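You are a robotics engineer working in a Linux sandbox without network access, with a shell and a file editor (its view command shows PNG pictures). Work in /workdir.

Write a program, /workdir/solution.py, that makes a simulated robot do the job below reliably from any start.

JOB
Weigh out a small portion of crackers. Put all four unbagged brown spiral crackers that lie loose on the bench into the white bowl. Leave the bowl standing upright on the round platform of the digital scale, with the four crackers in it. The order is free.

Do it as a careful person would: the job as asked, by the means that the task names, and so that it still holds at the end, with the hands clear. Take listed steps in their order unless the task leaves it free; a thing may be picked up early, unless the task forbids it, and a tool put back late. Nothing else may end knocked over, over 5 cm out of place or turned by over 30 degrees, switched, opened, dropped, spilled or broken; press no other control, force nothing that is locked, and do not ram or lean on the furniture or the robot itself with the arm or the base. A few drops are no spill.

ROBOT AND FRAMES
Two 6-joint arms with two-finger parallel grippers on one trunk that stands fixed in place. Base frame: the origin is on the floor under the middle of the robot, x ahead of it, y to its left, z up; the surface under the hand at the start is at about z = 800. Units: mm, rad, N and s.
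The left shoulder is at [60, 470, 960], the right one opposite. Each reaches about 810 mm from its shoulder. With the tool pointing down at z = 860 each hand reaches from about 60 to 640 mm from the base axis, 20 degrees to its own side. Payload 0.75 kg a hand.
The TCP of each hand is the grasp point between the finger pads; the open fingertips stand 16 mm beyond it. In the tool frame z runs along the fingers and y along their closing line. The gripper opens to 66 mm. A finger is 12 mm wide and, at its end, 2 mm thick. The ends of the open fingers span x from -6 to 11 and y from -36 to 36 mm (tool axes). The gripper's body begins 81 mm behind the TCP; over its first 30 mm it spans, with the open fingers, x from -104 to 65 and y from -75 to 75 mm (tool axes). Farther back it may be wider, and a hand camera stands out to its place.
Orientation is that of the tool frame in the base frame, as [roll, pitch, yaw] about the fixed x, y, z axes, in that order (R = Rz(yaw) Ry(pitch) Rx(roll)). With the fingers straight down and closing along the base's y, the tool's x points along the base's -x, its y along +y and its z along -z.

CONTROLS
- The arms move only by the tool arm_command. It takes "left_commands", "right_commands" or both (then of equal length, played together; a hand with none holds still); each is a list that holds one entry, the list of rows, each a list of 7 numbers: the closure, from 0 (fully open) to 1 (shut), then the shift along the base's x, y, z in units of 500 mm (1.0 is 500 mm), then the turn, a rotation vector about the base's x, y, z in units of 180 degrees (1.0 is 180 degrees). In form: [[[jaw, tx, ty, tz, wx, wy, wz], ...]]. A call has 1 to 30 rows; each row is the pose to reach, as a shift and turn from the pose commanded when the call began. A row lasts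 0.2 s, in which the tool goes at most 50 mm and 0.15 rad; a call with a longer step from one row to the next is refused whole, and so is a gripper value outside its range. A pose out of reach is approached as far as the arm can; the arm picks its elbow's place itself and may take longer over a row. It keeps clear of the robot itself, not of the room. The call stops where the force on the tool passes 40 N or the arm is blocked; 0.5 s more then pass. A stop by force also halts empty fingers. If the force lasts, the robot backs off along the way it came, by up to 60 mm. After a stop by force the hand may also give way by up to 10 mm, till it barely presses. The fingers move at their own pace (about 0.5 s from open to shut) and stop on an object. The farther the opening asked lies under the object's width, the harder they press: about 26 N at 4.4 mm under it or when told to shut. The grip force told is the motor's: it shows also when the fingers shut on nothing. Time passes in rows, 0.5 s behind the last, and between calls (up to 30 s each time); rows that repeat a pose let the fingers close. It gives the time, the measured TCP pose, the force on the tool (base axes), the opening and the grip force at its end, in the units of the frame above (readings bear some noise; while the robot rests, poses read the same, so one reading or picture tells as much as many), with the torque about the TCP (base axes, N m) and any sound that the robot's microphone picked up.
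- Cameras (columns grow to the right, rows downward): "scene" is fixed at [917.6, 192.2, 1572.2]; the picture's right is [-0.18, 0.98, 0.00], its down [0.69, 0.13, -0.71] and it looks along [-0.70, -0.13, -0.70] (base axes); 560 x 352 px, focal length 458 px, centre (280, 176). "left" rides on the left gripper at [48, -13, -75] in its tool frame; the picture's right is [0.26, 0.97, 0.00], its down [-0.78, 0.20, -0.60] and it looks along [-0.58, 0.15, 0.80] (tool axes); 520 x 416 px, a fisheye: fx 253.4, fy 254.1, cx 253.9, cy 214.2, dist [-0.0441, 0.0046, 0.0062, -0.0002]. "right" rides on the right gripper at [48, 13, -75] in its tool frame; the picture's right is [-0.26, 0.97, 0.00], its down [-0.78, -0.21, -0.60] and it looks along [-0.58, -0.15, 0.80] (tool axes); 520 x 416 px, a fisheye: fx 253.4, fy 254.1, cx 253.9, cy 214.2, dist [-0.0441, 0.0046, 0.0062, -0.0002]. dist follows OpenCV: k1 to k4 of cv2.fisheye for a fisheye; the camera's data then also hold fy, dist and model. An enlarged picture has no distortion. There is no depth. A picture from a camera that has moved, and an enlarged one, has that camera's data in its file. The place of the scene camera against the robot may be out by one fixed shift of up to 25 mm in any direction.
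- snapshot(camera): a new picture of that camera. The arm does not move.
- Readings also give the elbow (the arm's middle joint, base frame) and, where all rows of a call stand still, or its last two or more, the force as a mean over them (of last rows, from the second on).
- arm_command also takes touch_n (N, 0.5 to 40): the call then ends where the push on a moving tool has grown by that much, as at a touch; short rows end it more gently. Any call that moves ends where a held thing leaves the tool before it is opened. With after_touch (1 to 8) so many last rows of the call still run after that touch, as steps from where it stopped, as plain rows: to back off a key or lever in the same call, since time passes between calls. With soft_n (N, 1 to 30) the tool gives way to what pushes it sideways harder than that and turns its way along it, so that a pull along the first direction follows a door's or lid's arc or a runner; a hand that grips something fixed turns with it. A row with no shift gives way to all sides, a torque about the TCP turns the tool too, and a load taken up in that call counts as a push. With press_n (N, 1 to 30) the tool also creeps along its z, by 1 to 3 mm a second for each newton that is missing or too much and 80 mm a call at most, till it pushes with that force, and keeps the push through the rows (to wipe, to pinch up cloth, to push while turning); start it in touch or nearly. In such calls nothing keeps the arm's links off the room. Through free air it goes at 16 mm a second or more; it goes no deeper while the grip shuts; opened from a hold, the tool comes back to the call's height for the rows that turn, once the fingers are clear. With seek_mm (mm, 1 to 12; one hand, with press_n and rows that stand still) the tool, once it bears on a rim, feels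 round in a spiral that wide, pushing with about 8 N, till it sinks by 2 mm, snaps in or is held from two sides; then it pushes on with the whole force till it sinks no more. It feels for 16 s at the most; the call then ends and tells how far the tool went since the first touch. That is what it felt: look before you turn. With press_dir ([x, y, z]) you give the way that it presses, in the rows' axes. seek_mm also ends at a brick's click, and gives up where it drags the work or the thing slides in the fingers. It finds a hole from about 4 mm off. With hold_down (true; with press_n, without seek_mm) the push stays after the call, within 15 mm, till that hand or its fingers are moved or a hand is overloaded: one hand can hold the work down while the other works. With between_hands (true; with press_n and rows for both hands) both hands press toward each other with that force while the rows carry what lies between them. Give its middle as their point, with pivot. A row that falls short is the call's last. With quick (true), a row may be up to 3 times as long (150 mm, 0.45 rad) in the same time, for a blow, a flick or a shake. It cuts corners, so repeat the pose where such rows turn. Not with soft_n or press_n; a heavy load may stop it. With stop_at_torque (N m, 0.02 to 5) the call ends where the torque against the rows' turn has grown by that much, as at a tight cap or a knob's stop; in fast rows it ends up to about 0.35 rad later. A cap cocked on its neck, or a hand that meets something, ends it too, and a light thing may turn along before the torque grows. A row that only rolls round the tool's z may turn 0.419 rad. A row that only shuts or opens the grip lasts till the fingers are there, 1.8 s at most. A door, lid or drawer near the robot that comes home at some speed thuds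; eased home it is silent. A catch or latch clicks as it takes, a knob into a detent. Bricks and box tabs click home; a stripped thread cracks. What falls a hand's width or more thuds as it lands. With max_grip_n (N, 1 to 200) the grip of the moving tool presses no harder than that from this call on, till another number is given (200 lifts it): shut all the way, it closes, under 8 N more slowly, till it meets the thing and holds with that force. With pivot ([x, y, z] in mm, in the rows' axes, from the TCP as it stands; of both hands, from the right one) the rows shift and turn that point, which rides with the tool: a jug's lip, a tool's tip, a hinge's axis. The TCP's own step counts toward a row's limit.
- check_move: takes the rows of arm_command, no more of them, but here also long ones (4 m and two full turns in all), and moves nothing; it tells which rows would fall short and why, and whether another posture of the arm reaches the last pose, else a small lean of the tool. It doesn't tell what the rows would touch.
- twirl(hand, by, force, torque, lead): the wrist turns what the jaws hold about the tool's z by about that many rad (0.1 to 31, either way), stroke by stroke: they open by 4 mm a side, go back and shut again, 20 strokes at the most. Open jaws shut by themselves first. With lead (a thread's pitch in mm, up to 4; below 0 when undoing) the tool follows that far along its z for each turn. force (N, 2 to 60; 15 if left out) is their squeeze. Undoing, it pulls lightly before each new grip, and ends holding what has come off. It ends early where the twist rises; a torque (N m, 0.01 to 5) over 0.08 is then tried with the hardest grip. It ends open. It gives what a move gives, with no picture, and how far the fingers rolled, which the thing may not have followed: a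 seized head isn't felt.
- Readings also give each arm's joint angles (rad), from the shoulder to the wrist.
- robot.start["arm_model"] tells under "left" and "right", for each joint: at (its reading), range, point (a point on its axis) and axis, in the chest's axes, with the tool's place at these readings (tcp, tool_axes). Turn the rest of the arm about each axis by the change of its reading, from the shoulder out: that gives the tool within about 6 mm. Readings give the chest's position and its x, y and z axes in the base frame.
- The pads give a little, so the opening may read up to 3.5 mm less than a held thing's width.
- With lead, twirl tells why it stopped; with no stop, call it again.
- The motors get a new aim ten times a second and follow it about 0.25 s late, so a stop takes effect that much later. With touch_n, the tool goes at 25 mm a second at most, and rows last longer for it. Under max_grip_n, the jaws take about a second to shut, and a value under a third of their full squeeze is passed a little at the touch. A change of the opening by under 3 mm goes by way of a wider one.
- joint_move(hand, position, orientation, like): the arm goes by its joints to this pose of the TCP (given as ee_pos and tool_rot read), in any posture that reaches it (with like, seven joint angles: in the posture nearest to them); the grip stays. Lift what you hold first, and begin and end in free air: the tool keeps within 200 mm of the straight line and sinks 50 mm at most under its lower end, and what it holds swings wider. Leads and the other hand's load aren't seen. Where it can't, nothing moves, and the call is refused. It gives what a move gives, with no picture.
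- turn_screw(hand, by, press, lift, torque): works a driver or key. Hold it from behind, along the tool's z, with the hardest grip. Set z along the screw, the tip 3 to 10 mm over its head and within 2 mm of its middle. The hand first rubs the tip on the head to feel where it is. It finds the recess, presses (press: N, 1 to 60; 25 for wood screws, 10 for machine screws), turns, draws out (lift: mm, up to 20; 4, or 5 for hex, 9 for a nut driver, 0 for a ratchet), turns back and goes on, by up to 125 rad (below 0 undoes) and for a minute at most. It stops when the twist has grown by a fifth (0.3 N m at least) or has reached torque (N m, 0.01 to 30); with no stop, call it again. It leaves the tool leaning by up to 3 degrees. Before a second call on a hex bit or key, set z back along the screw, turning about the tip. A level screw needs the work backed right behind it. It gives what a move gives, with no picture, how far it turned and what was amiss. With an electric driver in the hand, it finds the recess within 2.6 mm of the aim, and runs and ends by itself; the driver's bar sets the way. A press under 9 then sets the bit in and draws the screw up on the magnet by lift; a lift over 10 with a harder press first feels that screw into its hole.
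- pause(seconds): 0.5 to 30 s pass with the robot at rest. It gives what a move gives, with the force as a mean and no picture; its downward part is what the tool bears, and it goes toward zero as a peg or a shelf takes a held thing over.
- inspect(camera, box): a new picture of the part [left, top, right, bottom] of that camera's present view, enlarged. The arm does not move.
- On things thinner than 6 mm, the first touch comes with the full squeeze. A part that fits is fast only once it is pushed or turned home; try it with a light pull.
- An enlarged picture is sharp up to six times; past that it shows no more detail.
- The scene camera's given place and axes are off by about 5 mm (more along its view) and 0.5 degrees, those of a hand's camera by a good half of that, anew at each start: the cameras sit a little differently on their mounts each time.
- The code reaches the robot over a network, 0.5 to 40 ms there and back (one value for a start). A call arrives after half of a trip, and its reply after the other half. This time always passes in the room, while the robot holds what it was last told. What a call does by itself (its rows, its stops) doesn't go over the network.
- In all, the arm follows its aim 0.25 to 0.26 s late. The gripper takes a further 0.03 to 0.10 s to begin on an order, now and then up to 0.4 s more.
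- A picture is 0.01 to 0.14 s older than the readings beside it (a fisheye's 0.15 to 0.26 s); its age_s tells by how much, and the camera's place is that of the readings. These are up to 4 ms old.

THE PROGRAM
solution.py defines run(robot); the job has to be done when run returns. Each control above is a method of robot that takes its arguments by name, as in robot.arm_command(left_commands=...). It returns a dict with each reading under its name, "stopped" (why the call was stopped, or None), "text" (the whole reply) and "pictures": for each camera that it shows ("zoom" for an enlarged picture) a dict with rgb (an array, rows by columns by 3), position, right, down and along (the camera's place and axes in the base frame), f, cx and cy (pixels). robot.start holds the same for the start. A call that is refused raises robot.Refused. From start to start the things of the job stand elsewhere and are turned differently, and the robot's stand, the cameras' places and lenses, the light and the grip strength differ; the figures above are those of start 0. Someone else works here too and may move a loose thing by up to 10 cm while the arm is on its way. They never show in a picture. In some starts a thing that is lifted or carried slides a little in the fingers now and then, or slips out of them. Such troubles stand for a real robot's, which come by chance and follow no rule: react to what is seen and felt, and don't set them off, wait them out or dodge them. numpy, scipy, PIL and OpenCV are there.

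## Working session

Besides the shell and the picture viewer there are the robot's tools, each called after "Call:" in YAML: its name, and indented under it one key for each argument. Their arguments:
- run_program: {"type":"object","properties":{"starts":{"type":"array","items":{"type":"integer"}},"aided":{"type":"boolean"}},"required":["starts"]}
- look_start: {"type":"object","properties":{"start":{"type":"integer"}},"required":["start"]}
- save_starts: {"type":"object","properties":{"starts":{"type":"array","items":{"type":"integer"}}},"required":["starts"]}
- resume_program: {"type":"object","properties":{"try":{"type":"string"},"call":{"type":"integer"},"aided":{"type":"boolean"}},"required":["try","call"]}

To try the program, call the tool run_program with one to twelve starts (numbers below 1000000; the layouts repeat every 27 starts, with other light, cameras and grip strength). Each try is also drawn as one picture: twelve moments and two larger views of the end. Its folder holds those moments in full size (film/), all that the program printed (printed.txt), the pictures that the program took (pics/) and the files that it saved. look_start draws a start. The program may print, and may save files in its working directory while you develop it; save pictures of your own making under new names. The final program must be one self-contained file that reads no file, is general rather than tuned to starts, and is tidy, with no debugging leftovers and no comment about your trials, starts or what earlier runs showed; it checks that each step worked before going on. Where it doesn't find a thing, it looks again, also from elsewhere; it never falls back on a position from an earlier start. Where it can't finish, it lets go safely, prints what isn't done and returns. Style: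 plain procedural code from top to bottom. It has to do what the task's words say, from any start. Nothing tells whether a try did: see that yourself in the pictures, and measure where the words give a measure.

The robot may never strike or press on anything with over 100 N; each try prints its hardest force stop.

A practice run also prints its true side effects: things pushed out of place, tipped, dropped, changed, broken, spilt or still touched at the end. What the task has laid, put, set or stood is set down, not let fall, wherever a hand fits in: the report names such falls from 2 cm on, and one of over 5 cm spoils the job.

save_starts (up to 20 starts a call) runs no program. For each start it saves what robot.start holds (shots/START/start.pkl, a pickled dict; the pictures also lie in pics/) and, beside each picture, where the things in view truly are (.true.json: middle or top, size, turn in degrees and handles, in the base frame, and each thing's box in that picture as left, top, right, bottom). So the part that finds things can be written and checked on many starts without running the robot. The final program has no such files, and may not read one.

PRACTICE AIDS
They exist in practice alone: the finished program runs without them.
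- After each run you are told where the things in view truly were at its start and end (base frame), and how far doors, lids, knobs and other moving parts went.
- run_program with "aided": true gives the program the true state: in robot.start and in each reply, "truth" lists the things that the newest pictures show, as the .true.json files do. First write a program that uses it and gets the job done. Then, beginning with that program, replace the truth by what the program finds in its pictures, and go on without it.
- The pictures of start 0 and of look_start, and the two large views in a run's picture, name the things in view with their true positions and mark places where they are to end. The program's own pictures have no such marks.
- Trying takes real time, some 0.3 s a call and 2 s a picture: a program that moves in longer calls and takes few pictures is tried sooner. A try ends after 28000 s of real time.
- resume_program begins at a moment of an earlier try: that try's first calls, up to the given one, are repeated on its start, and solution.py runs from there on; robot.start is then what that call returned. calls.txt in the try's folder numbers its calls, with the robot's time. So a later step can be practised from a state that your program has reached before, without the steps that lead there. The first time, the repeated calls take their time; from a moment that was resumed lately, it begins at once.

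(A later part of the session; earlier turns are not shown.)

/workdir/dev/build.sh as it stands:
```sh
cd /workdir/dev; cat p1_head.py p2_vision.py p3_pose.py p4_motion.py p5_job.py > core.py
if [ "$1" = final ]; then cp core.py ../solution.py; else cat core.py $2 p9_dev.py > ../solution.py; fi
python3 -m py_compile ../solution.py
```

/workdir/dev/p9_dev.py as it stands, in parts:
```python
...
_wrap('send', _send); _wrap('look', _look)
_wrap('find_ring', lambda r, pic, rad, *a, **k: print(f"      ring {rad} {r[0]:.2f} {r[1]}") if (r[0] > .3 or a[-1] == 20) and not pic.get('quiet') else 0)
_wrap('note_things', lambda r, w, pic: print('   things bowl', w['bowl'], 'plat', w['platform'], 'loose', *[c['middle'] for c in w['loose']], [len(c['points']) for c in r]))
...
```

```bash
cd /workdir/dev; cat p5_job.py
```

```text
# ---------------------------------------------------------------- looking

def clear_of_fingers(w, hand, pic):
    """The part of a hand picture that shows the room."""
    clear = np.zeros(pic["rgb"].shape[:2], np.uint8)
    cv2.circle(clear, (int(pic["cx"]), int(pic["cy"])), int(pic["f"]), 1, -1)
    pose = read_pose(w, hand)
    rail = np.array([[x, y, -81] for x in (-30, 25) for y in np.linspace(-75, 75, 9)])
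    for part in [finger_points(w["read"][hand + "_finger_gap"], side) for side in (1, -1)] + [rail]:
        outline = project(pic, pose[:3] + rotation(pose).apply(part))
        cv2.fillConvexPoly(clear, cv2.convexHull(outline.astype(np.int32)), 0)
    return cv2.erode(clear, disc(3))


def loose_crackers(w, pic):
    """The crackers in a picture that aren't in the bowl, each at the height of what it lies on."""
    eye, loose = pic["position"], []
    for cracker in find_crackers(pic):
        middle, ground = cracker["middle"], BENCH
        if w["edge"] is not None and middle[0] > w["edge"] + STOCK_DEPTH:
            continue
        if w["bowl"] is not None:
            if apart(at_level(eye, middle, w["bowl"][2] + BOWL_HEIGHT), w["bowl"]) < BOWL_RADIUS:
                continue
        if w["platform"] is not None:
            if apart(at_level(eye, middle, PLATFORM_TOP), w["platform"]) < PLATFORM_RADIUS:
                ground = PLATFORM_TOP
            elif beside_scale(w, at_level(eye, middle, SCALE_TOP)) < 0:
                ground = SCALE_TOP
        points = at_level(eye, cracker["points"], ground + CRACKER_HEIGHT / 2)
        loose.append(dict(cracker, points=points, middle=points.mean(0)))
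    return loose


def locate_bowl(w, pic, within=135.0):
    """Updates the middle of the bowl's foot, on the bench or on the platform; says whether it was seen."""
    score, rim = find_ring(pic, BOWL_RADIUS, BENCH + BOWL_HEIGHT, w["bowl"], within)
    if w["platform"] is not None:
        high_score, high_rim = find_ring(pic, BOWL_RADIUS, PLATFORM_TOP + BOWL_HEIGHT, w["platform"], 60)
        if high_score > (score if beside_scale(w, rim) > 25 else min(score, 0.45)):
            score, rim = high_score, high_rim
    if score > 0.45:
        w["bowl"] = rim - [0, 0, BOWL_HEIGHT]
    return score > 0.45


def confirm_bowl(w, pic):
    """Whether a close view of part of the rim shows the bowl about where it was; refines its place."""
    score, rim = find_ring(pic, BOWL_RADIUS, w["bowl"][2] + BOWL_HEIGHT, w["bowl"], 20)
    if score > 0.25:
        w["bowl"] = rim - [0, 0, BOWL_HEIGHT]
    return score > 0.25


def locate_scale(w, pic):
    """Updates the platform's middle and the way to the panel, if it has moved or this view is as close as any."""
    bowl = None if w["bowl"] is None else at_level(pic["position"], w["bowl"] + [0, 0, 40], PLATFORM_TOP)
    score, platform = find_ring(pic, PLATFORM_RADIUS, PLATFORM_TOP, w["platform"], 135.0, bowl)
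    red, panel = find_red_key(pic, platform)
    distance = np.linalg.norm(platform - pic["position"])
    if score > 0.5 and red > 0.12 and (w["platform"] is None or apart(platform, w["platform"]) > 25
                                       or distance < 1.15 * w["scale_seen_from"]):
        w.update(platform=platform, panel=panel, scale_seen_from=distance)


def look(w, hand):
    """A new hand picture with the camera's true place."""
    pic = on_its_mount(w, hand, w["robot"].snapshot(camera=hand)["pictures"][hand])
    pic = dict(pic, as_read=pic, tcp=read_pose(w, hand)[:3], clear=clear_of_fingers(w, hand, pic))
    if w["gap"][hand] > 0:
        w["looks"] += 1
        add_view(w, hand, pic)
    return corrected(pic, pose_error(w, hand, True))


def scene(w):
    return w["robot"].snapshot(camera="scene")["pictures"]["scene"]


def note_things(w, pic):
    """Brings the places of the bowl, the scale and the loose crackers up to date from a view from above."""
    locate_bowl(w, pic)
    locate_scale(w, pic)
    fresh = loose_crackers(w, pic)
    w["loose"] = fresh + [old for old in w["loose"] if nearest_cracker(fresh, old["middle"], 45) is None
                          and not shows_bare(w, pic, old["middle"])]
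    return fresh


def nearest_cracker(crackers, place, within):
    close = [cracker for cracker in crackers if apart(cracker["middle"], place) < within]
    return min(close, key=lambda cracker: apart(cracker["middle"], place), default=None)


def shows_bare(w, pic, place):
    """Whether the picture shows that no cracker lies at this place."""
    colours, seen, _ = top_view(pic, place[2], 3.0, (place[:2] - 24, place[:2] + 24))
    hidden = w["bowl"] is not None and apart(
        at_level(pic["position"], place, w["bowl"][2] + BOWL_HEIGHT), w["bowl"]) < BOWL_RADIUS + 20
    return seen.all() and not hidden and np.mean(colours[..., 1] < 0.45) < 0.1


def look_at(w, hand, point, distance):
    """Points the fingers at a place from that far and takes a picture; after a setback, from another side."""
    ahead = bearing(hand, point)
    yaws, leans, towards = combinations(ahead + np.arange(-1.5, 1.6, 0.5), np.arange(0, 0.95, 0.1),
                                        ahead + np.arange(-3, 4) * np.pi / 3)
    poses = backed(tip_poses(point, yaws, leans, towards), distance)
    costs = pose_costs(w, hand, poses, [0, 20], OPEN + 20) + 8 * leans ** 2
    costs += (yaws - ahead - (0, 1, -1)[w["setbacks"] % 3]) ** 2
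    if not np.isfinite(costs.min()):
        raise RuntimeError(f"the {hand} hand can't get a view of {np.round(point)}")
    park(w, OTHER[hand])
    travel(w, hand, poses[costs.argmin()])
    return look(w, hand)


def survey(w, wide):
    """Looks over the bench afresh with the scene camera, then with each hand from several high places."""
    stations = [(260, 170, 0.0), (400, 190, -0.5), (390, 370, 0.0)]
    if wide:
        stations += [(330, 590, 0.5), (480, 400, -1.2), (330, 100, -1.8), (200, 60, -0.6)]
        for hand in SIDE:
            park(w, hand)
    pics = [scene(w)]
    w.update(loose=[], bowl=None)
    note_things(w, pics[0])
    for hand in SIDE:
        rise(w, hand, HIGH - 5, 32.0)
        for x, y, yaw in stations:
            travel(w, hand, np.array([x, y * SIDE[hand], HIGH, 0, 0, yaw * SIDE[hand]]))
            pics.append(look(w, hand))
        park(w, hand)
        pics.append(look(w, hand))
    pics = [corrected(pic, w["errors"][pic["view"]]) if "view" in pic else pic for pic in pics]
    w.update(loose=[], jar=find_jar(pics), edge=find_bench_edge(pics))
    for pic in pics:
        note_things(w, pic)


# ---------------------------------------------------------------- the crackers

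def holds_on(cracker, yaws):
    """At each yaw, the point between the fingers from which the cracker is least apt to slide out of them,
    its width there, and how apt that is."""
    corners = cracker["points"][cv2.convexHull(cracker["points"][:, :2].astype(np.float32), returnPoints=False)[:, 0]]
    outline = np.vstack(np.linspace(corners, np.roll(corners, 1, axis=0), 10)) - cracker["middle"]
    offsets = np.arange(-16.0, 17.0, 2.0)[:, None]
    along, across = ((outline @ direction(angles).T)[:, None] for angles in (yaws, yaws + np.pi / 2))
    touched = np.where(abs(along - offsets) < 6, across, 0)
    widths, middles = np.ptp(touched, axis=0), (touched.max(0) + touched.min(0)) / 2
    taper = widths - ndimage.minimum_filter(widths, (11, 7), mode="nearest")
    risks = taper + (offsets / 6) ** 2 + widths.max(0) / 2.5
    best = (risks.argmin(0), np.arange(len(yaws)))
    points = direction(yaws) * offsets[best[0]] + direction(yaws + np.pi / 2) * middles[best][:, None]
    return cracker["middle"] + points, widths[best], risks[best] - risks.min()


def other_crackers(w, cracker):
    return [other["middle"] for other in w["loose"] if 30 < apart(other["middle"], cracker["middle"]) < 220]


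def plan_grasp(w, hand, cracker, shift=0.0):
    """The cheapest way to take a cracker by two edges, once it is shifted by so much: cost, pose and opening."""
    place = cracker["middle"] + shift
    turns = bearing(hand, place) + np.arange(-2.5, 2.55, 0.1)
    points, widths, risks = holds_on(cracker, turns)
    holds, leans = combinations(np.flatnonzero((risks < 5) & (widths < OPEN - 10)),
                                GRASP_LEAN + np.array([-0.05, 0, 0.05, 0.1]))
    if not len(holds):
        return np.inf, None, OPEN
    poses = standing_poses(points[holds] + shift - [0, 0, CRACKER_HEIGHT / 2], turns[holds], leans)
    costs = pose_costs(w, hand, poses, [1, 40, 80], OPEN - 8, crackers=other_crackers(w, cracker))
    costs += risks[holds] + ((leans - GRASP_LEAN) / 0.06) ** 2
    for missed in w["missed"]:
        costs += (apart(missed, place) < 25) * (1.2 + (abs(turns[holds] - missed[5]) < 0.15))
    if w["edge"] is not None:
        costs += max(w["edge"] + 70 - place[0], 0) / 5
    return costs.min(), poses[costs.argmin()], widths[holds[costs.argmin()]] + 10


def free_spot(w, places, radius, crackers):
    """Whether a round thing would be on the bench and clear of the scale, the jar and these crackers."""
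    free = beside_scale(w, places) > radius
    for middle, size in [(w["jar"], JAR_RADIUS)] + [(middle, 30) for middle in crackers]:
        if middle is not None:
            free &= apart(places, middle) > radius + size
    return free & (places[..., 0] - radius > (w["edge"] or w["platform"][0] - 200))


def plan_slide(w, hand, cracker):
    """The cheapest way to slide a cracker under the fingertips to a better place: cost with the grasp that
    follows, pose and shift."""
    middle, others = cracker["middle"], other_crackers(w, cracker)
    ahead = bearing(hand, middle)
    yaws, leans = combinations(ahead + np.arange(-1.5, 1.6, 0.5), np.arange(-0.45, 0.65, 0.15))
    poses = standing_poses(middle + [0, 0, CRACKER_HEIGHT / 2], yaws, leans)
    first = pose_costs(w, hand, poses, [1, 40, 80], SLIDING_GAP) + 6 * leans ** 2
    poses, first = poses[first.argsort()[:12]], np.sort(first)[:12]
    best = (np.inf, None, None)
    for way, length in zip(*combinations(ahead + np.arange(8) * np.pi / 4, [35, 60, 90, 130])):
        shift = length * direction(way)
        track = middle + np.linspace(0.3, 1, 6)[:, None] * shift
        effort = 2.3 + length / 30
        if (effort + first[0] < best[0] and free_spot(w, track, 28, others).all()
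                and apart(track, w["bowl"]).min() > BOWL_RADIUS + 5):
            costs = first + pose_costs(w, hand, shifted(poses, shift), [1, 80], SLIDING_GAP)
            cost = effort + costs.min() + plan_grasp(w, hand, cracker, shift)[0]
            if cost < best[0]:
                best = (cost, poses[costs.argmin()], shift)
    return best


def plan_release(w, hand, start, gap):
    """The cheapest way for a cracker from start into the bowl, low over the rim: its cost, and the poses
    outside the rim, inside it and just over the pile."""
    yaws, leans, aside = combinations(bearing(hand, w["bowl"]) + np.arange(-2.0, 2.1, 0.25),
                                      np.arange(-0.64, 0.65, 0.08), [0, 6, 12])
    slant = wrap(np.arctan2(w["bowl"][1] - start[1], w["bowl"][0] - start[0]) - yaws)
    inwards = direction(yaws + np.copysign(BESIDE_FINGERS, slant))
    foot = w["bowl"] + np.outer(25 * abs(np.sin(leans - GRASP_LEAN)), [0, 0, 1])
    pile = BOWL_FLOOR + 6 + 3.5 * min(w["in_bowl"], CRACKERS - 1)
    offsets = [[0, 0, BOWL_HEIGHT + 12] - (BOWL_RADIUS + 12) * inwards, [0, 0, BOWL_HEIGHT + 6] - 30 * inwards,
               [0, 0, pile] + direction(yaws) * (aside * np.sign(leans))[:, None]]
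    ways = np.array([tip_poses(foot + offset, yaws, leans, yaws) for offset in offsets])
    costs = pose_costs(w, hand, ways[-1], [0, 30, 60, 90], gap + 10, bowl="hollow")
    costs += 16 * (leans - GRASP_LEAN) ** 2 + aside / 8 + 0.6 * abs(abs(slant) - BESIDE_FINGERS)
    return costs.min(), ways[:, costs.argmin()]


def hand_for_cracker(w, cracker):
    """The cost of bringing this cracker to the bowl, and the hand that does it best."""
    options = []
    for hand in SIDE:
        take, lay = plan_grasp(w, hand, cracker)[0], plan_release(w, hand, cracker["middle"], 45)[0]
        if take > EASY and np.isfinite(lay):
            take = min(take, plan_slide(w, hand, cracker)[0])
        options.append((take + lay + apart(cracker["middle"], w["bowl"]) / 100, hand))
    return min(options)


def forget_cracker(w, place):
    w["loose"] = [other for other in w["loose"] if apart(other["middle"], place) > 20]


def grips(w, hand, least_width):
    return w["read"][hand + "_finger_gap"] > least_width and w["read"][hand + "_finger_force"] > 0.35


def check_cracker_held(w, hand):
    if not grips(w, hand, 20):
        raise RuntimeError("the cracker isn't held across its width")


def reach_down(w, hand, place, pose, gap):
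    """Brings the fingertips down to a pose at the cracker, following it by eye; returns where they stand."""
    w["missed"].append(pose)
    travel(w, hand, backed(pose, 80))
    w["gap"][hand] = gap
    for back in (55, 28):
        home_in(w, hand, backed(pose, back))
        pic = look(w, hand)
        seen = nearest_cracker(loose_crackers(w, pic), place, 40) or {"middle": place}
        if apart(seen["middle"], place) > 12 or shows_bare(w, pic, place):
            raise RuntimeError("the cracker isn't under the hand")
        pose, place = shifted(pose, seen["middle"] - place), seen["middle"]
    touch = touch_down(w, hand, pose)
    if touch[2] > pose[2] + 9.5:
        raise RuntimeError("the fingers met something that stands higher than a cracker")
    return touch


def slide_cracker(w, hand, place, pose, shift):
    """Rests the fingertips on a cracker and draws it over the bench."""
    touch = reach_down(w, hand, place, pose, SLIDING_GAP)
    drive(w, hand, np.r_[shift * (1 + 5 / np.linalg.norm(shift)), 0, 0, 0], 3.0)
    rise(w, hand, touch[2] + 20, 10.0)
    let_go(w, hand, 0)
    forget_cracker(w, place)
    if nearest_cracker(note_things(w, look_at(w, hand, place + shift, 160)), place + shift, 25) is None:
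        raise RuntimeError("the cracker didn't follow the fingers")


def pick_cracker(w, hand, place, grasp, gap):
    touch = reach_down(w, hand, place, grasp, gap)
    ease_off(w, hand, 0.5)
    w["holding"] = ("cracker", touch)
    set_gap(w, hand, 0, LIGHT_GRIP)
    check_cracker_held(w, hand)
    forget_cracker(w, place)
    ease_off(w, hand, -3.0)
    rise(w, hand, touch[2] + 20, 10.0)
    check_cracker_held(w, hand)
    w["missed"] = []


def fetch_cracker(w, hand, place):
    """Looks closely at the cracker near this place, then lays it in the bowl or slides it to a better place."""
    forget_cracker(w, place)
    cracker = nearest_cracker(note_things(w, look_at(w, hand, place, 140)), place, 40)
    if cracker is None:
        raise RuntimeError("the cracker isn't where it was last seen")
    cost, grasp, gap = plan_grasp(w, hand, cracker)
    slide_cost, pose, shift = plan_slide(w, hand, cracker) if cost > EASY else (np.inf, None, None)
    if slide_cost < cost:
        slide_cracker(w, hand, cracker["middle"], pose, shift)
    elif np.isfinite(cost):
        # After a miss, one fingertip and then the other is set a little lower.
        roll = 0.01 * SIDE[hand] * (0, -1, 1, -2, 2)[len(w["missed"]) % 5]
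        grasp[3:5] += roll * direction(grasp[5])[:2]
        pick_cracker(w, hand, cracker["middle"], grasp, gap)
        lay_in_bowl(w, hand)
    else:
        raise RuntimeError(f"the {hand} hand has no room at the cracker")


def carry_cracker(w, hand, goal):
    """Keeps the cracker close over the bench as far as the way is free, then lifts it to the goal."""
    here = true_pose(w, hand)
    way = np.linspace(here, np.r_[goal[:2], here[2], goal[3:]], 40)
    gaps = room(w, hand, way, 45)
    free = np.logical_and.accumulate(gaps > np.minimum(np.maximum.accumulate(gaps) - 2, 40))
    if apart(way[free][-1], here) > 15:
        home_in(w, hand, way[free][-1], 22.0)
    up = raised(hand, way[free][-1], goal[2])
    way = np.vstack([np.linspace(way[free][-1], up, 10), np.linspace(up, goal, 20)])
    gaps = room(w, hand, way, 45)
    if gaps.min() < min(gaps[0], gaps[-1], 10) - 2:
        move(w, hand, backed(way[0], 80), 14.0)
        travel(w, hand, backed(goal, 30), 22.0)
    rise(w, hand, goal[2], 18.0)
    home_in(w, hand, goal, 22.0)
    check_cracker_held(w, hand)


def brown_in_bowl(w, pic):
    """The area of cracker that shows on the bowl's floor."""
    colours, seen, places = top_view(pic, w["bowl"][2] + 12, 2.0, (w["bowl"][:2] - 60, w["bowl"][:2] + 60))
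    red, _, blue = np.moveaxis(cv2.blur(colours, (5, 5)), 2, 0)
    return 4 * np.sum(seen & (apart(places, w["bowl"]) < 58) & (blue < 0.45) & (red > 1.15 * blue))


def check_bowl(w, hand):
    """Looks into the bowl and round it."""
    pic = look_at(w, hand, w["bowl"], 180)
    if not locate_bowl(w, pic):
        w["bowl"] = None
        raise RuntimeError("the bowl isn't where it was last seen")
    note_things(w, pic)
    if brown_in_bowl(w, pic) < 400:
        w["in_bowl"] = 0


def lay_in_bowl(w, hand):
    gap = w["read"][hand + "_finger_gap"]
    for _ in range(4):
        planned = w["bowl"]
        cost, way = plan_release(w, hand, w["holding"][1], gap)
        if not np.isfinite(cost):
            raise RuntimeError(f"the {hand} hand can't reach into the bowl")
        carry_cracker(w, hand, raised(hand, way[0], BENCH))
        if not confirm_bowl(w, look(w, hand)) and not locate_bowl(w, look_at(w, hand, planned, 130)):
            locate_bowl(w, scene(w))
        elif apart(w["bowl"], planned) < 15:
            break
    else:
        raise RuntimeError("the bowl isn't under the hand")
    _, inside, release = shifted(way, w["bowl"] - planned)
    home_in(w, hand, np.array([inside, backed(release, 12)]), 26.0)
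    home_in(w, hand, release, 9.0)
    check_cracker_held(w, hand)
    let_go(w, hand, 10)
    w["in_bowl"] += 1
    check_bowl(w, hand)


def let_go(w, hand, wider):
    """Opens the fingers by so much, draws them back and opens them fully."""
    set_gap(w, hand, w["read"][hand + "_finger_gap"] + wider)
    w["holding"] = None
    move(w, hand, raised(hand, backed(true_pose(w, hand), 100), BENCH), 12.0)
    set_gap(w, hand, OPEN)


# ---------------------------------------------------------------- the bowl

def rim_poses(foot, sides, flips):
    """Poses that pinch the bowl's wall at these bearings from its middle, the fingers along the wall."""
    points = foot + direction(sides) * (np.interp(PINCH_HEIGHT, *BOWL_WALL) - 1) + [0, 0, PINCH_HEIGHT]
    return tip_poses(points, sides + flips, np.full(len(sides), WALL_SLOPE), sides + np.pi)


def plan_carry(w, hand, goal):
    """The cheapest way to take the bowl by its rim and stand it at the goal: cost and the two poses."""
    turns, flips = combinations(np.arange(-1.8, 1.9, 0.2), [-np.pi / 2, -1.5 * np.pi])
    takes, leaves = (rim_poses(foot, bearing(hand, foot) + np.pi + turns, flips) for foot in (w["bowl"], goal))
    first, last = (pose_costs(w, hand, poses, [0, 40, 80], RIM_GAP, bowl="held")
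                   + np.where(reachable(hand, shifted(poses, [0, 0, 60])), turns ** 2, np.inf)
                   for poses in (takes, leaves))
    costs = np.where(flips[:, None] == flips, first[:, None] + last + (takes[:, 5:] - leaves[:, 5]) ** 2, np.inf)
    take, leave = np.unravel_index(costs.argmin(), costs.shape)
    return costs.min(), takes[take], leaves[leave]


def hand_for_bowl(w, goal):
    """The cost of carrying the bowl to the goal, and the hand that does it best."""
    return min((plan_carry(w, hand, goal)[0], hand) for hand in SIDE)


def take_bowl(w, hand, goal):
    """Pinches the bowl's wall; returns the pose that will stand the bowl's middle at the goal."""
    check_bowl(w, hand)
    planned = w["bowl"]
    cost, take, leave = plan_carry(w, hand, goal)
    if not np.isfinite(cost):
        raise RuntimeError(f"the {hand} hand can't carry the bowl there")
    travel(w, hand, backed(take, 100))
    home_in(w, hand, backed(take, 70))
    if not locate_bowl(w, look(w, hand), 110) or apart(w["bowl"], planned) > 15:
        raise RuntimeError("the bowl isn't under the hand")
    take = shifted(take, w["bowl"] - planned)
    w["gap"][hand] = RIM_GAP
    for back in (40, 14, 0):
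        home_in(w, hand, backed(take, back), 9.0)
    w["holding"] = ("bowl", take)
    for gap in (20, 13, 7):
        set_gap(w, hand, gap)
    if not 0.8 < set_gap(w, hand, 0) < 9:
        raise RuntimeError("the bowl's wall isn't between the fingers")
    confirm_bowl(w, look(w, hand))
    take = true_pose(w, hand)
    turn = Rotation.from_rotvec([0, 0, leave[5] - take[5]])
    return as_pose(hand, goal + turn.apply(take[:3] - w["bowl"]), turn * rotation(take))


def set_down(w, hand, pose, level):
    """Carries what the hand holds at this level to a pose, and lets go once it is borne there."""
    rise(w, hand, level, 10.0)
    home_in(w, hand, raised(hand, pose, level), 18.0)
    touch_down(w, hand, pose)
    ease_off(w, hand, 2.0)
    let_go(w, hand, 22)


def stand_on_scale(w, hand):
    note_things(w, look_at(w, hand, w["platform"], 150))
    planned = w["platform"]
    leave = take_bowl(w, hand, planned)
    set_down(w, hand, shifted(leave, w["platform"] - planned), leave[2] + 20)
    w["bowl"] = w["platform"]
    check_bowl(w, hand)


def bowl_on_scale(w):
    return w["bowl"] is not None and w["bowl"][2] > BENCH + 1


def shift_bowl(w, cost_of):
    """Moves the bowl to a free place on the bench if that makes the next step much easier; says whether it did."""
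    present = cost_of(w)
    if present < HARD:
        return False
    nearest = min([w["bowl"][0], w["platform"][0] - 110] + [cracker["middle"][0] + 40 for cracker in w["loose"]])
    options = []
    for x, y in zip(*combinations(nearest + np.arange(0, 81, 40), np.arange(-160, 161, 40))):
        spot = np.array([x, y, BENCH])
        if free_spot(w, spot, BOWL_RADIUS + 12, [cracker["middle"] for cracker in w["loose"]]):
            cost, hand = hand_for_bowl(w, spot)
            options.append((cost + cost_of(dict(w, bowl=spot)) + apart(spot, w["bowl"]) / 100, hand, x, y))
    if not options or not min(options)[0] + 4 < present:
        return False
    _, hand, x, y = min(options)
    spot = np.array([x, y, BENCH])
    leave = take_bowl(w, hand, spot)
    past_scale = beside_scale(w, np.linspace(w["bowl"], spot, 20)).min() < BOWL_RADIUS + 10
    set_down(w, hand, leave, leave[2] + 22 + past_scale * (PLATFORM_TOP - BENCH))
    w["bowl"] = spot
    check_bowl(w, hand)
    return True


# ---------------------------------------------------------------- the job

def recover(w):
    """Puts back what is still held, frees the hand and looks at where things have got to."""
    hand = w["active"]
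    here = true_pose(w, hand)
    thing, taken_at = w["holding"] or (None, None)
    if thing and grips(w, hand, 1.0):
        level = here[2]
        if thing == "cracker" and apart(here, taken_at) > 20:
            level = max(level, w["bowl"][2] + BOWL_HEIGHT + TIP + 25)
        set_down(w, hand, taken_at, level)
        here = taken_at
    elif thing or here[2] < BENCH + 130:
        let_go(w, hand, 22)
    if thing:
        w["searched"] = False
    if w["bowl"] is None or w["platform"] is None:
        return
    known = len(w["loose"])
    note_things(w, look_at(w, hand, np.r_[here[:2], BENCH], 200))
    if thing == "cracker" and len(w["loose"]) <= known and apart(here, w["bowl"]) < BOWL_RADIUS + 30:
        w["in_bowl"] += 1
    if thing == "bowl":
        w["bowl"] = None


def strays_seen(w):
    """With the hands out of the way, whether the scene camera shows a loose cracker that isn't known yet."""
    for hand in SIDE:
        park(w, hand)
    strays = [cracker for cracker in note_things(dict(w), scene(w))
              if nearest_cracker(w["loose"], cracker["middle"], 45) is None]
    w["loose"] = w["loose"] + strays
    return bool(strays)


def next_step(w):
    """Does what comes next; returns False when nothing is left to do."""
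    if w["bowl"] is None or w["platform"] is None:
        w["surveys"] += 1
        survey(w, wide=w["surveys"] > 1)
        return w["surveys"] < 6
    if w["in_bowl"] + len(w["loose"]) < CRACKERS and not w["searched"]:
        w["searched"] = True
        survey(w, wide=True)
        return True
    for cracker in sorted(w["loose"], key=lambda cracker: apart(cracker["middle"], w["bowl"])):
        cost, hand = hand_for_cracker(w, cracker)
        if not bowl_on_scale(w) and hand_for_cracker(dict(w, bowl=w["platform"]), cracker)[0] < min(cost - 0.5, HARD):
            continue
        if shift_bowl(w, lambda world: hand_for_cracker(world, cracker)[0]):
            return True
        if np.isfinite(cost):
            fetch_cracker(w, hand, cracker["middle"])
            return True
    if bowl_on_scale(w) and apart(w["bowl"], w["platform"]) < CENTRED:
        return strays_seen(w)
    if not shift_bowl(w, lambda world: hand_for_bowl(world, w["platform"])[0]):
        stand_on_scale(w, hand_for_bowl(w, w["platform"])[1])
    return True


def attempt(action, w, *arguments):
    """Runs an action; a setback is printed and gives None."""
    try:
        return action(w, *arguments)
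    except (RuntimeError, w["robot"].Refused) as setback:
        print("Setback:", setback)
        w["setbacks"] += 1


def run(robot):
    w = {"robot": robot, "read": robot.start, "gap": {hand: OPEN for hand in SIDE}, "active": "left",
         "holding": None, "looks": 0, "views": [], "features": [], "marks": [], "errors": np.zeros((0, 6)),
         "bowl": None, "platform": None, "jar": None, "edge": None, "loose": [], "in_bowl": 0,
         "missed": [], "setbacks": 0, "surveys": 0, "searched": False}
    w["aim"] = {hand: read_pose(w, hand) for hand in SIDE}
    w["camera_shifts"] = {hand: [] for hand in SIDE}
    for hand in SIDE:
        on_its_mount(w, hand, robot.start["pictures"][hand])
    for _ in range(40):
        more = attempt(next_step, w)
        if more is False:
            break
        if more is None:
            attempt(recover, w)
        for _ in range(3):
            if w["holding"]:
                attempt(recover, w)
        if w["holding"]:
            attempt(let_go, w, w["active"], 22)
    for hand in SIDE:
        attempt(park, w, hand)
    inside = max(min(w["in_bowl"], CRACKERS - len(w["loose"])), 0)
    if inside < CRACKERS:
        print(f"Not done: only {inside} of the {CRACKERS} crackers are known to be in the bowl.")
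    if not bowl_on_scale(w):
        print("Not done: the bowl isn't seen standing on the scale's platform.")
    elif inside == CRACKERS:
        print("Done: the bowl stands on the scale with the four crackers in it.")
```

```bash
cd /workdir/dev; sed -i 's/(r\[0\] > .3 or a\[-1\] == 20)/(r[0] > .3 or (len(a) == 3 and a[2] == 20))/' p9_dev.py; sh build.sh; grep -n "len(a) == 3" ../solution.py | head; cat p2_vision.py
```

```text
1274:_wrap('find_ring', lambda r, pic, rad, *a, **k: print(f"      ring {rad} {r[0]:.2f} {r[1]}") if (r[0] > .3 or (len(a) == 3 and a[2] == 20)) and not pic.get('quiet') else 0)
# ---------------------------------------------------------------- pictures

def camera_axes(pic):
    return np.column_stack([pic["right"], pic["down"], pic["along"]])


def fisheye_gain(pic, angle):
    return 1 + sum(k * angle ** (2 * i + 2) for i, k in enumerate(pic["dist"]))


def project(pic, points):
    """Pixel indices (column, row) of points."""
    q = (np.asarray(points, float) - pic["position"]) @ camera_axes(pic)
    if pic.get("model") == "fisheye":
        off = np.hypot(q[..., 0], q[..., 1]) + 1e-9
        angle = np.minimum(np.arctan2(off, q[..., 2]), 2.0)
        gain = angle * fisheye_gain(pic, angle) / off
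    else:
        gain = 1 / np.maximum(q[..., 2], 1.0)
    focal = np.array([pic["f"], pic.get("fy", pic["f"])])
    return q[..., :2] * gain[..., None] * focal + [pic["cx"] - 0.5, pic["cy"] - 0.5]


def fisheye_rays(pic, pixels):
    xy = (pixels - [pic["cx"] - 0.5, pic["cy"] - 0.5]) / [pic["f"], pic["fy"]]
    off = np.linalg.norm(xy, axis=1) + 1e-9
    angle = off
    for _ in range(6):
        angle = off / fisheye_gain(pic, angle)
    return np.column_stack([xy * (np.sin(angle) / off)[:, None], np.cos(angle)]) @ camera_axes(pic).T


def at_level(eye, points, z):
    """Where the lines of sight from eye through points meet the level z."""
    ray = points - eye
    return eye + ray * ((z - eye[..., 2:]) / ray[..., 2:])


def disc(radius):
    return cv2.getStructuringElement(cv2.MORPH_ELLIPSE, (2 * int(radius) + 1,) * 2)


def top_view(pic, z, step, area=WORK_AREA):
    """The picture laid on the level z: its colours, where it shows anything, and each cell's place."""
    x, y = (np.arange(low, high, step) for low, high in zip(*area))
    places = np.stack(np.broadcast_arrays(x[:, None], y[None, :], float(z)), -1)
    pixels = project(pic, places).astype(np.float32)
    clear = pic.get("clear", np.ones(pic["rgb"].shape[:2], np.uint8))
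    seen = cv2.remap(clear, pixels, None, cv2.INTER_NEAREST) > 0
    eye = pic["position"]
    seen &= np.hypot(x[:, None] - eye[0], y[None, :] - eye[1]) < 3 * (eye[2] - z)
    colours = cv2.remap(pic["rgb"].astype(np.float32), pixels, None, cv2.INTER_LINEAR,
                        borderMode=cv2.BORDER_REPLICATE)
    return colours / bench_white(pic), seen, places


def bench_white(pic):
    """The colour of the pale surfaces that fill the brighter part of a picture."""
    colours = pic["rgb"][::4, ::4].reshape(-1, 3).astype(np.float32)
    light = colours.min(1)
    return np.maximum(np.median(colours[light >= np.percentile(light, 75)], axis=0), 1)


def find_crackers(pic):
    """Dark, cracker-sized patches with tan stripes on a pale ground, as if they lay on the bench."""
    colours, seen, places = top_view(pic, BENCH + CRACKER_HEIGHT / 2, 1.0)
    colours = cv2.GaussianBlur(colours, (0, 0), 0.6)
    grey = colours[..., 1:].mean(2)
    plain = cv2.morphologyEx(grey, cv2.MORPH_OPEN, disc(3))
    shade = cv2.morphologyEx(plain, cv2.MORPH_CLOSE, disc(4))
    masks = [shade < level for level in (0.45, 0.35, 0.55, 0.28)]
    # At the bench's edge only its tint parts a cracker from the dark floor.
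    tint = cv2.GaussianBlur((colours[..., 0] - 1.25 * colours[..., 2]) * masks[0], (0, 0), 3)
    masks.append(cv2.morphologyEx((masks[0] & (tint > 0)).astype(np.uint8), cv2.MORPH_OPEN, disc(8)) > 0)
    candidates = [patch for mask in masks for patch in patches(ndimage.binary_fill_holes(mask & seen))]
    found = []
    for halved, box, patch in sorted(candidates, key=lambda candidate: candidate[0]):
        area, core = patch.sum(), ndimage.distance_transform_edt(patch) > 4
        beyond = ndimage.distance_transform_edt(~patch)
        if core.sum() < 0.45 * area or not seen[box][beyond < 2].all():
            continue
        red, green, blue = colours[box][core].mean(0)
        brown = red > 1.15 * blue and max(0.6 * red, 0.95 * blue) < green < 0.96 * red
        one_hue = np.std(np.diff(colours[box][core], axis=1), axis=0).max() < 0.07
        striped = (grey[box] - plain[box])[core].mean() > 0.012
        ground = np.percentile(colours[box][(beyond > 3) & (beyond < 8)].min(1), 40)
        stands_out = ground > max(0.42, 2.2 * np.median(plain[box][core]))
        points = places[box][patch]
        new = all(np.linalg.norm(points.mean(0) - other["middle"]) > 22 for other in found)
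        if brown and one_hue and striped and stands_out and new:
            found.append({"middle": points.mean(0), "points": points, "whole": 1300 < area < 2350 and not halved})
    return found


def patches(mask):
    """Patches shaped like a cracker, or halves of such as two would make: whether halved, box and patch."""
    _, labels, stats, _ = cv2.connectedComponentsWithStats(mask.astype(np.uint8))
    found = []
    for label, (left, top, columns, rows, area) in enumerate(stats):
        if not 700 < area < 4800 or min(left, top, mask.shape[1] - left - columns, mask.shape[0] - top - rows) < 8:
            continue
        box = np.s_[top - 8:top + rows + 8, left - 8:left + columns + 8]
        patch = labels[box] == label
        offsets = np.moveaxis(np.indices(patch.shape), 0, 2) - np.argwhere(patch).mean(0)
        spread, axes = np.linalg.eigh(np.cov(offsets[patch].T))
        width, length = 4 * np.sqrt(np.abs(spread))
        if 22 < width < 66 and length < 74 and area < 2800:
            found.append((False, box, patch))
        elif 22 < width < 66 and length < 135 and area > 2500:
            found += [(True, box, patch & (side * offsets @ axes[:, 1] > 0)) for side in (1, -1)]
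    return found


def find_ring(pic, radius, z, near=None, within=0.0, avoid=None):
    """The best level circle with a white inside: the share of it that shows as an edge, and its middle."""
    step = 2.0
    area = WORK_AREA if near is None else (near[:2] - within - radius - 8, near[:2] + within + radius + 8)
    colours, seen, places = top_view(pic, z, step, area)
    smooth = np.log(cv2.GaussianBlur(colours, (0, 0), 0.6) + 0.05)
    light = smooth.mean(2)
    tint = 3 * cv2.GaussianBlur(smooth[..., 1] - smooth[..., 2], (0, 0), 0.8)
    slopes = [gx + 1j * gy for gx, gy in (np.gradient(light), np.gradient(tint))]
    edges = seen * sum(g * g for g in slopes) / (sum(abs(g) ** 2 for g in slopes) + 0.012 ** 2)
    red, green, blue = np.moveaxis(colours, 2, 0)
    white = seen & (blue > 0.45) & (colours.min(2) > 0.72 * colours.max(2)) & (red > 0.96 * blue)
    span = np.arange(-int(radius / step) - 3, int(radius / step) + 4) * step
    offset = span[:, None] + 1j * span[None, :]
    ring = np.exp(-0.5 * ((abs(offset) - radius) / 1.3) ** 2)
    band = (abs(offset) < radius - 3) & (abs(offset) > radius - 14)
    score = sum(signal.fftconvolve(abs(edges) * np.exp(1j * k * np.angle(edges)),
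                                   ring * np.exp(-2j * k * np.angle(offset)), "same").real
                for k in (1, 3)) / (2 * ring.sum())
    score /= np.maximum(signal.fftconvolve(seen, ring / ring.sum(), "same"), 0.7)
    score[signal.fftconvolve(white - 0.7 * seen, band, "same") <= 0] = 0
    if near is not None:
        score[np.linalg.norm(places[..., :2] - near[:2], axis=2) > within] = 0
    if avoid is not None:
        score[np.linalg.norm(places[..., :2] - avoid[:2], axis=2) < 90] = 0
    row, column = np.unravel_index(score.argmax(), score.shape)
    peak = np.s_[max(row - 1, 0):row + 2, max(column - 1, 0):column + 2]
    weights = np.maximum(score[peak] - 0.7 * score.max(), 1e-9)
    return score.max(), np.average(places[peak].reshape(-1, 3), axis=0, weights=weights.ravel())


def find_red_key(pic, platform):
    """How red the reddest key-sized spot round the platform is, and the way to the scale's panel."""
    colours, seen, places = top_view(pic, SCALE_TOP, 2.0, (platform[:2] - 130, platform[:2] + 130))
    offset = places[..., :2] - platform[:2]
    around = abs(np.linalg.norm(offset, axis=2) - np.linalg.norm(SCALE_KEYS[0])) < 9
    red = cv2.blur((colours[..., 0] - colours[..., 1]) * seen, (7, 7)) * around
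    x, y = offset[np.unravel_index(red.argmax(), red.shape)]
    return red.max(), np.arctan2(y, x) - np.arctan2(SCALE_KEYS[0, 1], SCALE_KEYS[0, 0])


def find_jar(pics):
    """The middle of the wide yellow lid on the tall jar, by the votes of all pictures, or None."""
    step, votes = 5.0, 0
    for pic in pics:
        colours, seen, places = top_view(pic, LID_LEVEL, step)
        red, green, blue = np.moveaxis(colours, 2, 0)
        yellow = (blue < 0.6 * green) & (red > 0.8 * green) & (green > 0.75 * red)
        votes = votes + (seen & (colours.max(2) > 0.35)) * np.where(yellow, 1.0, -1.0)
    lid = disc(LID_RADIUS / step)
    score = signal.fftconvolve(votes, lid / lid.sum(), "same")
    return places[score > 0.97 * score.max()].mean(0) if score.max() > 0.15 else None


def find_bench_edge(pics):
    """The x at which the wooden rim along the bench's near edge begins, or None."""
    wood = shown = 0
    for pic in pics:
        colours, seen, places = top_view(pic, BENCH, 3.0, ((100, -400), (420, 400)))
        red, green, blue = np.moveaxis(colours, 2, 0)
        wood = wood + (seen & (red > 0.35) & (red > 1.08 * green) & (green > 1.12 * blue)).sum(1)
        shown = shown + seen.sum(1)
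    share = ndimage.uniform_filter1d(wood / (shown + 50), 7)
    return places[share.argmax(), 0, 0] - 12 if share.max() > 0.15 else None
```

Call:
run_program:
  starts: [0]
  aided: true

```text
start 0: the program ran to its end; ended at 296 s after 217 calls; force stops 0; side effects: none; picture: runs/028_start0/film.png
truly, at the start (base frame, mm): spiral cracker middle [474.0, -95.0, 802.0], turned -157.0 degrees; weighing bowl middle [335.0, 4.0, 828.0], turned 20.0 degrees; spiral cracker middle [287.0, -144.0, 803.0], turned 173.0 degrees; spiral cracker middle [334.0, -285.0, 803.0], turned -28.0 degrees; spiral cracker middle [412.0, 405.0, 803.0], turned -31.0 degrees; round scale platform middle [480.0, 170.0, 831.0], turned -90.0 degrees; power key middle [380.0, 151.0, 826.0], slid to -0.0 (shut 0.0, open 2.0); tare key middle [380.0, 128.0, 826.0], slid to -0.0 (shut 0.0, open 2.0); digital scale middle [450.0, 170.0, 814.0], turned -90.0 degrees; label bowl middle [672.0, 243.0, 822.0], turned -90.0 degrees; snack label middle [676.0, 241.0, 810.0], turned -112.0 degrees; see-through lid middle [563.0, -291.0, 806.0], turned -42.0 degrees
truly, at the end (base frame, mm): spiral cracker middle [483.0, 148.0, 846.0], turned -91.0 degrees; weighing bowl middle [480.0, 155.0, 864.0], turned 18.0 degrees; spiral cracker middle [488.0, 162.0, 851.0], turned -130.0 degrees; spiral cracker middle [465.0, 156.0, 855.0], turned 15.0 degrees; round scale platform middle [480.0, 169.0, 831.0], turned -90.0 degrees; bucket lid middle [472.0, -472.0, 981.0], turned -90.0 degrees; round flowered jar middle [469.0, -468.0, 886.0], turned 110.0 degrees; power key middle [380.0, 151.0, 826.0], slid to -0.0 (shut 0.0, open 2.0); tare key middle [380.0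, 128.0, 826.0], slid to -0.0 (shut 0.0, open 2.0); digital scale middle [450.0, 170.0, 814.0], turned -90.0 degrees; see-through lid middle [563.0, -291.0, 806.0], turned -42.0 degrees
truly, parts that move: power key slides from 0 (shut) to 2 (open) mm: -0 at the start, -0 to -0 on the way, -0 at the end; tare key slides from 0 (shut) to 2 (open) mm: -0 at the start, -0 to -0 on the way, -0 at the end; tape roll turns from 0 (shut) to 360 (open) degrees: 0 at the start, 0 to 0 on the way, 0 at the end
```

```bash
cd /workdir/runs; grep -v "^ *$" 028_start0/printed.txt | grep -n -A22 "lay_in_bowl" | cut -c1-200 | head -130; grep -n "Setback\|Done\|Not done" 028_start0/printed.txt
```

```text
123:[63 t=79.9] lay_in_bowl right
124-   release right [339.7 -76.9 885.7] [-2.4  3.9 31.3] [336.  -27.6 879.7] [-2.4  3.9 31.3] [333.7   2.3 828.7] [-2.4  3.9 31.3] 0.2
125-    .64 r true [ 325.8 -134.8  886.4] [0.7 2.7 0.3] lag [ -4.5  -6.4 -12.4] [-1.2  1.3  0. ] F [-1.2 -0.6 -9.6] gap 34.3 4.7
126-    .65 r true [341.9 -74.9 901.8] [-0.2  2.7 30.4] lag [-1.2 -5.3  4.3] [ 0.9  0.3 -0.4] F [-13.  -16.5  -2.9] gap 34.3 4.5
127-      TRUTH [('spiral', [333, -79, 886], 0)]
128-  [66] look right err [-0.9 -3.   3.1] [-1.6  3.6 -0.9] links 58 3
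129-      ring 67.5 0.58 [333.3   4.2 857. ]
130-   confirm True [333.3   4.2 800. ]
131-    .67 r true [333.6   5.5 837.8] [-2.6  3.6 31.5] lag [-1.  -5.9  1.8] [ 0.5  0.3 -0. ] F [-15.3 -24.1  -0.3] gap 34.3 4.7
132-    .68 r true [333.8   7.4 831.3] [-2.2  3.6 31.4] lag [-1.5 -3.3  4.3] [ 0.7 -0.1 -0. ] F [-2.7 -3.5  3.9] gap 34.3 4.7
133-[68 t=86.2] let_go right 10
134-    .69 r true [332.9   6.5 828.8] [-2.5  4.1 31.3] lag [-2.5 -4.2  1.9] [ 0.4  0.4 -0.1] F [ -8.7 -12.4   1.8] gap 44.4 0.0
135-    .70 r true [332.4  -0.4 903.4] [-4.3  6.  30.6] lag [ -3.8  -4.9 -24.7] [-1.7  2.   0. ] F [-1.2 -0.7 -9. ] gap 44.4 0.0
136-    .71 r true [332.7  -0.1 904.8] [-4.3  5.9 30.4] lag [ -3.6  -4.6 -23.3] [-1.7  1.9 -0.2] F [-1.6 -1.8 -8.8] gap 66.0 0.0
137-[71 t=91.4] check_bowl right
138-    .72 r true [326.4 -13.5 978.5] [ 3.8 -0.3 59.7] lag [  2.4  -0.7 -17.3] [-1.4  2.3 -0.5] F [14.2 20.7  3.1] gap 66.0 0.0
139-      TRUTH [('spiral', [326, 2, 807], 0)]
140-  [73] look right err [-0.9 -3.1  2.1] [-1.6  4.3 -0.5] links 54 3
141-      ring 67.5 0.89 [333.    1.9 857. ]
142-      ring 67.5 0.88 [334.2   1.7 857. ]
143-      ring 58.5 0.72 [478.9 166.5 836. ]
144-   things bowl [334.2   1.7 800. ] plat [478.9 166.5 836. ] loose [471.8 -97.7 802.5] [ 331.3 -285.8  802.5] [408.  398.8 802.5] [1625]
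145-   brown 1340
--
182:[96 t=122.7] lay_in_bowl right
183-   release right [392.3 -52.7 886.2] [-0.   0.  74.2] [356.  -19.1 880.2] [-0.   0.  74.2] [334.    1.3 832.7] [-0.   0.  74.2] 0.2
184-    .97 r true [478.3 -91.4 884.3] [ 0.  -0.2 24.7] lag [ -5.2  -5.8 -25.2] [-1.1  2.7  0.3] F [-2.  -1.5 -8.5] gap 38.5 2.7
185-    .98 r true [395.8 -51.7 893.7] [ 0.1 -0.  73.8] lag [ -1.4  -4.9 -17.9] [-1.4  2.8 -0.2] F [19.7 23.   0.7] gap 38.5 2.5
186-      TRUTH [('spiral', [393, -56, 877], 0)]
187-  [99] look right err [-1.  -3.   3.2] [-0.5  4.1 -0.1] links 25 4
188-      ring 67.5 0.46 [334.4   2.3 857. ]
189-   confirm True [334.4   2.3 800. ]
190-    .100 r true [335.6   4.4 868.7] [ 2.6 -1.6 74.4] lag [ 0.9 -3.1  5.7] [ 0.6  1.2 -0.1] F [1.  0.7 4.4] gap 38.5 2.6
191-    .101 r true [332.3  -0.2 828.9] [-0.6  0.1 74.5] lag [-1.3 -5.5  2. ] [0.  1.4 0.1] F [-11.9 -20.5   0.4] gap 38.5 3.2
192-[101 t=130.1] let_go right 10
193-    .102 r true [332.3   0.4 829.2] [-0.5  0.2 74.4] lag [-1.3 -4.9  2.3] [ 0.2  1.5 -0. ] F [-12.3 -20.1   1.3] gap 48.4 0.0
194-    .103 r true [329.5  -3.7 908.7] [-2.7  2.3 73.7] lag [ -3.5  -4.6 -20. ] [-2.1  2.3  0.1] F [-4.1 -4.6 -8.5] gap 48.4 0.1
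195-    .104 r true [329.3  -3.3 909.9] [-2.5  2.4 73.7] lag [ -3.7  -4.2 -18.8] [-1.9  2.4  0.1] F [-3.4 -4.  -8.2] gap 65.6 0.1
196-[104 t=135.3] check_bowl right
197-    .105 r true [323.5 -15.  980.3] [ 3.7 -0.6 60. ] lag [ -1.2  -0.3 -15. ] [-1.3  2.1  0.2] F [14.4 22.2  3.9] gap 65.6 0.0
198-      TRUTH [('spiral', [330, -6, 811], 10)]
199-  [106] look right err [-0.8 -3.3  2.6] [-1.2  3.8 -0.3] links 42 0
200-      ring 67.5 0.88 [334.1   1.9 857. ]
201-      ring 67.5 0.87 [334.    1.6 857. ]
202-      ring 58.5 0.74 [479.4 167.4 836. ]
203-   things bowl [334.    1.6 800. ] plat [479.4 167.4 836. ] loose [ 331.3 -285.8  802.5] [408.  398.8 802.5] []
204-   brown 1948
--
241:[130 t=170.4] lay_in_bowl right
242-   release right [339.8 -77.7 886.2] [-0.   0.  31.2] [336.2 -28.3 880.2] [-0.   0.  31.2] [334.    1.6 836.2] [-0.   0.  31.2] 0.2
243-    .131 r true [ 338.5 -138.4  846.7] [ 2.7 -3.4 68.6] lag [-2.6 -5.3  4.4] [0.5 1.2 0.1] F [-10.4 -12.8  -0.3] gap 40.5 4.7
244-    .132 r true [ 336.5 -141.   869.4] [ 0.9 -1.9 68.3] lag [ -5.1  -7.5 -12.2] [-1.2  2.8  0. ] F [  0.4  -1.5 -10.5] gap 40.5 4.6
245-    .133 r true [ 338.7 -137.1  885.8] [ 2.8 -3.2 68.7] lag [ -4.8  -6.2 -12.8] [-1.2  2.9  0.2] F [ 1.8  2.5 -8.3] gap 40.5 4.6
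246-    .134 r true [341.5 -76.8 901.4] [ 1.9 -2.8 30.7] lag [-2.4 -5.5  2.8] [ 0.7  0.4 -0. ] F [-11.8 -16.   -1.4] gap 40.5 5.0
247-      TRUTH [('spiral', [342, -77, 885], 7)]
248-  [135] look right err [-0.8 -3.1  3.5] [-0.2  3.7  0.5] links 32 5
249-      ring 67.5 0.55 [334.3   4.1 857. ]
250-   confirm True [334.3   4.1 800. ]
251-    .136 r true [333.2   3.4 845.5] [-0.2 -0.2 31. ] lag [-2.2 -6.2  0.8] [ 0.5  0.4 -0.1] F [-14.1 -23.3  -0.6] gap 40.5 3.8
252-    .137 r true [333.3   3.8 836.8] [-0.5 -0.  31. ] lag [-3.3 -6.5  1.3] [-0.1  0.4 -0.3] F [-11.2 -19.4   1.2] gap 40.5 4.5
253-[137 t=181.8] let_go right 10
254-    .138 r true [332.7   5.4 836.5] [-0.2  0.1 31.5] lag [-3.8 -4.9  1.1] [0.3 0.6 0.2] F [ -9.4 -15.6   2.4] gap 50.4 0.1
255-    .139 r true [329.5   1.7 912.4] [-2.2  1.7 30.8] lag [ -3.7  -3.8 -23.7] [-2.   1.7 -0. ] F [-1.1 -1.  -8.8] gap 50.4 0.1
256-    .140 r true [329.9   1.9 915.6] [-1.8  1.7 30.8] lag [ -3.3  -3.6 -20.6] [-1.5  1.7 -0. ] F [ 6.7 11.7 -3.5] gap 66.0 0.0
257-[140 t=186.8] check_bowl right
258-    .141 r true [323.6 -13.  978.8] [ 3.7 -0.6 59.6] lag [ -1.1  -0.  -16.5] [-1.3  2.1 -0.3] F [16.  26.1  5.3] gap 66.0 0.0
259-      TRUTH [('spiral', [330, -5, 811], 0), ('spiral', [334, 5, 816], 7)]
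260-  [142] look right err [-1.  -3.3  2.7] [-0.3  3.  -1.4] links 43 0
261-      ring 67.5 0.87 [335.5  -0.  857. ]
262-      ring 67.5 0.87 [335.    1.2 857. ]
263-      ring 58.5 0.74 [478.2 165.8 836. ]
--
368:[203 t=276.4] lay_in_bowl left
369-   release left [455.1 230.3 921.7] [ 0.7  4.5 -8.3] [470.9 183.4 915.7] [ 0.7  4.5 -8.3] [480.6 155.  875.2] [ 0.7  4.5 -8.3] 0.1
370-    .204 l true [436.4 331.1 847.7] [  0.9   1.2 -16.1] lag [-3.8  3.5  3. ] [-0.5  0.2 -0.3] F [-11.9   5.4   0. ] gap 35.6 4.1
371-    .205 l true [435.9 331.1 907.9] [  1.7   3.  -15.6] lag [ -4.3   2.8 -10.9] [-0.1  2.2 -0.2] F [-0.4 -0.4 -8.3] gap 35.6 4.8
372-    .206 l true [437.7 330.8 923.2] [  0.8   0.9 -15.8] lag [-2.9  2.4 -9.3] [-0.2  1.9  0.2] F [ 6.8 -3.1 -4.6] gap 35.6 4.4
373-    .207 l true [455.6 230.6 932.2] [ 0.5  2.1 -8. ] lag [-2.6  2.7  0.9] [-0.5 -0.1  0. ] F [-14.5   8.8  -3.3] gap 35.6 4.2
374-      TRUTH [('spiral', [442, 232, 916], 1)]
375-  [208] look left err [ 1.9 -1.5 -1.3] [1.  2.  2.3] links 18 5
376-      ring 67.5 0.57 [480.1 153.9 893. ]
377-   confirm True [480.1 153.9 836. ]
378-    .209 l true [483.9 153.3 885.6] [ 0.9  4.7 -8. ] lag [-1.3  2.6 -0.7] [-0.3  0.1 -0. ] F [-17.8  14.1  -2.1] gap 35.6 4.8
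379-    .210 l true [481.3 154.  874. ] [ 0.8  4.8 -7.9] lag [-1.4  2.9 -1.9] [-0.1  0.4  0.4] F [ 9.3 -5.9  3. ] gap 35.6 4.4
380-[210 t=285.2] let_go left 10
381-    .211 l true [481.4 153.5 873.2] [ 0.7  4.8 -8.1] lag [-1.3  2.4 -2.7] [-0.2  0.3  0.2] F [ 8.3 -5.2  3.4] gap 45.5 0.1
382-    .212 l true [486.3 154.4 967.6] [ 0.7  5.2 -7.8] lag [-2.3  1.3 -5.2] [ 0.1  0.4 -0.3] F [-16.9  11.3  -7.4] gap 45.5 0.1
383-    .213 l true [487.  154.  970.5] [ 0.6  4.9 -7.5] lag [-1.6  0.9 -2.3] [-0.1  0.2 -0. ] F [-18.7  12.6  -6.9] gap 65.6 0.1
384-[213 t=290.4] check_bowl left
385-    .214 l true [ 467.2  165.8 1016.2] [ -3.   -2.2 -36.9] lag [  2.6  -0.  -14.7] [0.6 2.2 0.4] F [ 20.5 -13.4   4.8] gap 65.6 0.0
386-      TRUTH [('spiral', [483, 148, 846], 7), ('spiral', [488, 162, 851], 10), ('spiral', [465, 156, 855], 25)]
387-  [215] look left err [ 1.7 -1.6 -0.6] [0.7 1.5 1.9] links 65 0
388-      ring 67.5 0.60 [501.6 143.4 857. ]
389-      ring 67.5 0.89 [479.6 155.3 893. ]
390-      ring 67.5 0.60 [501.1 142.8 857. ]
398:Done: the bowl stands on the scale with the four crackers in it.
```

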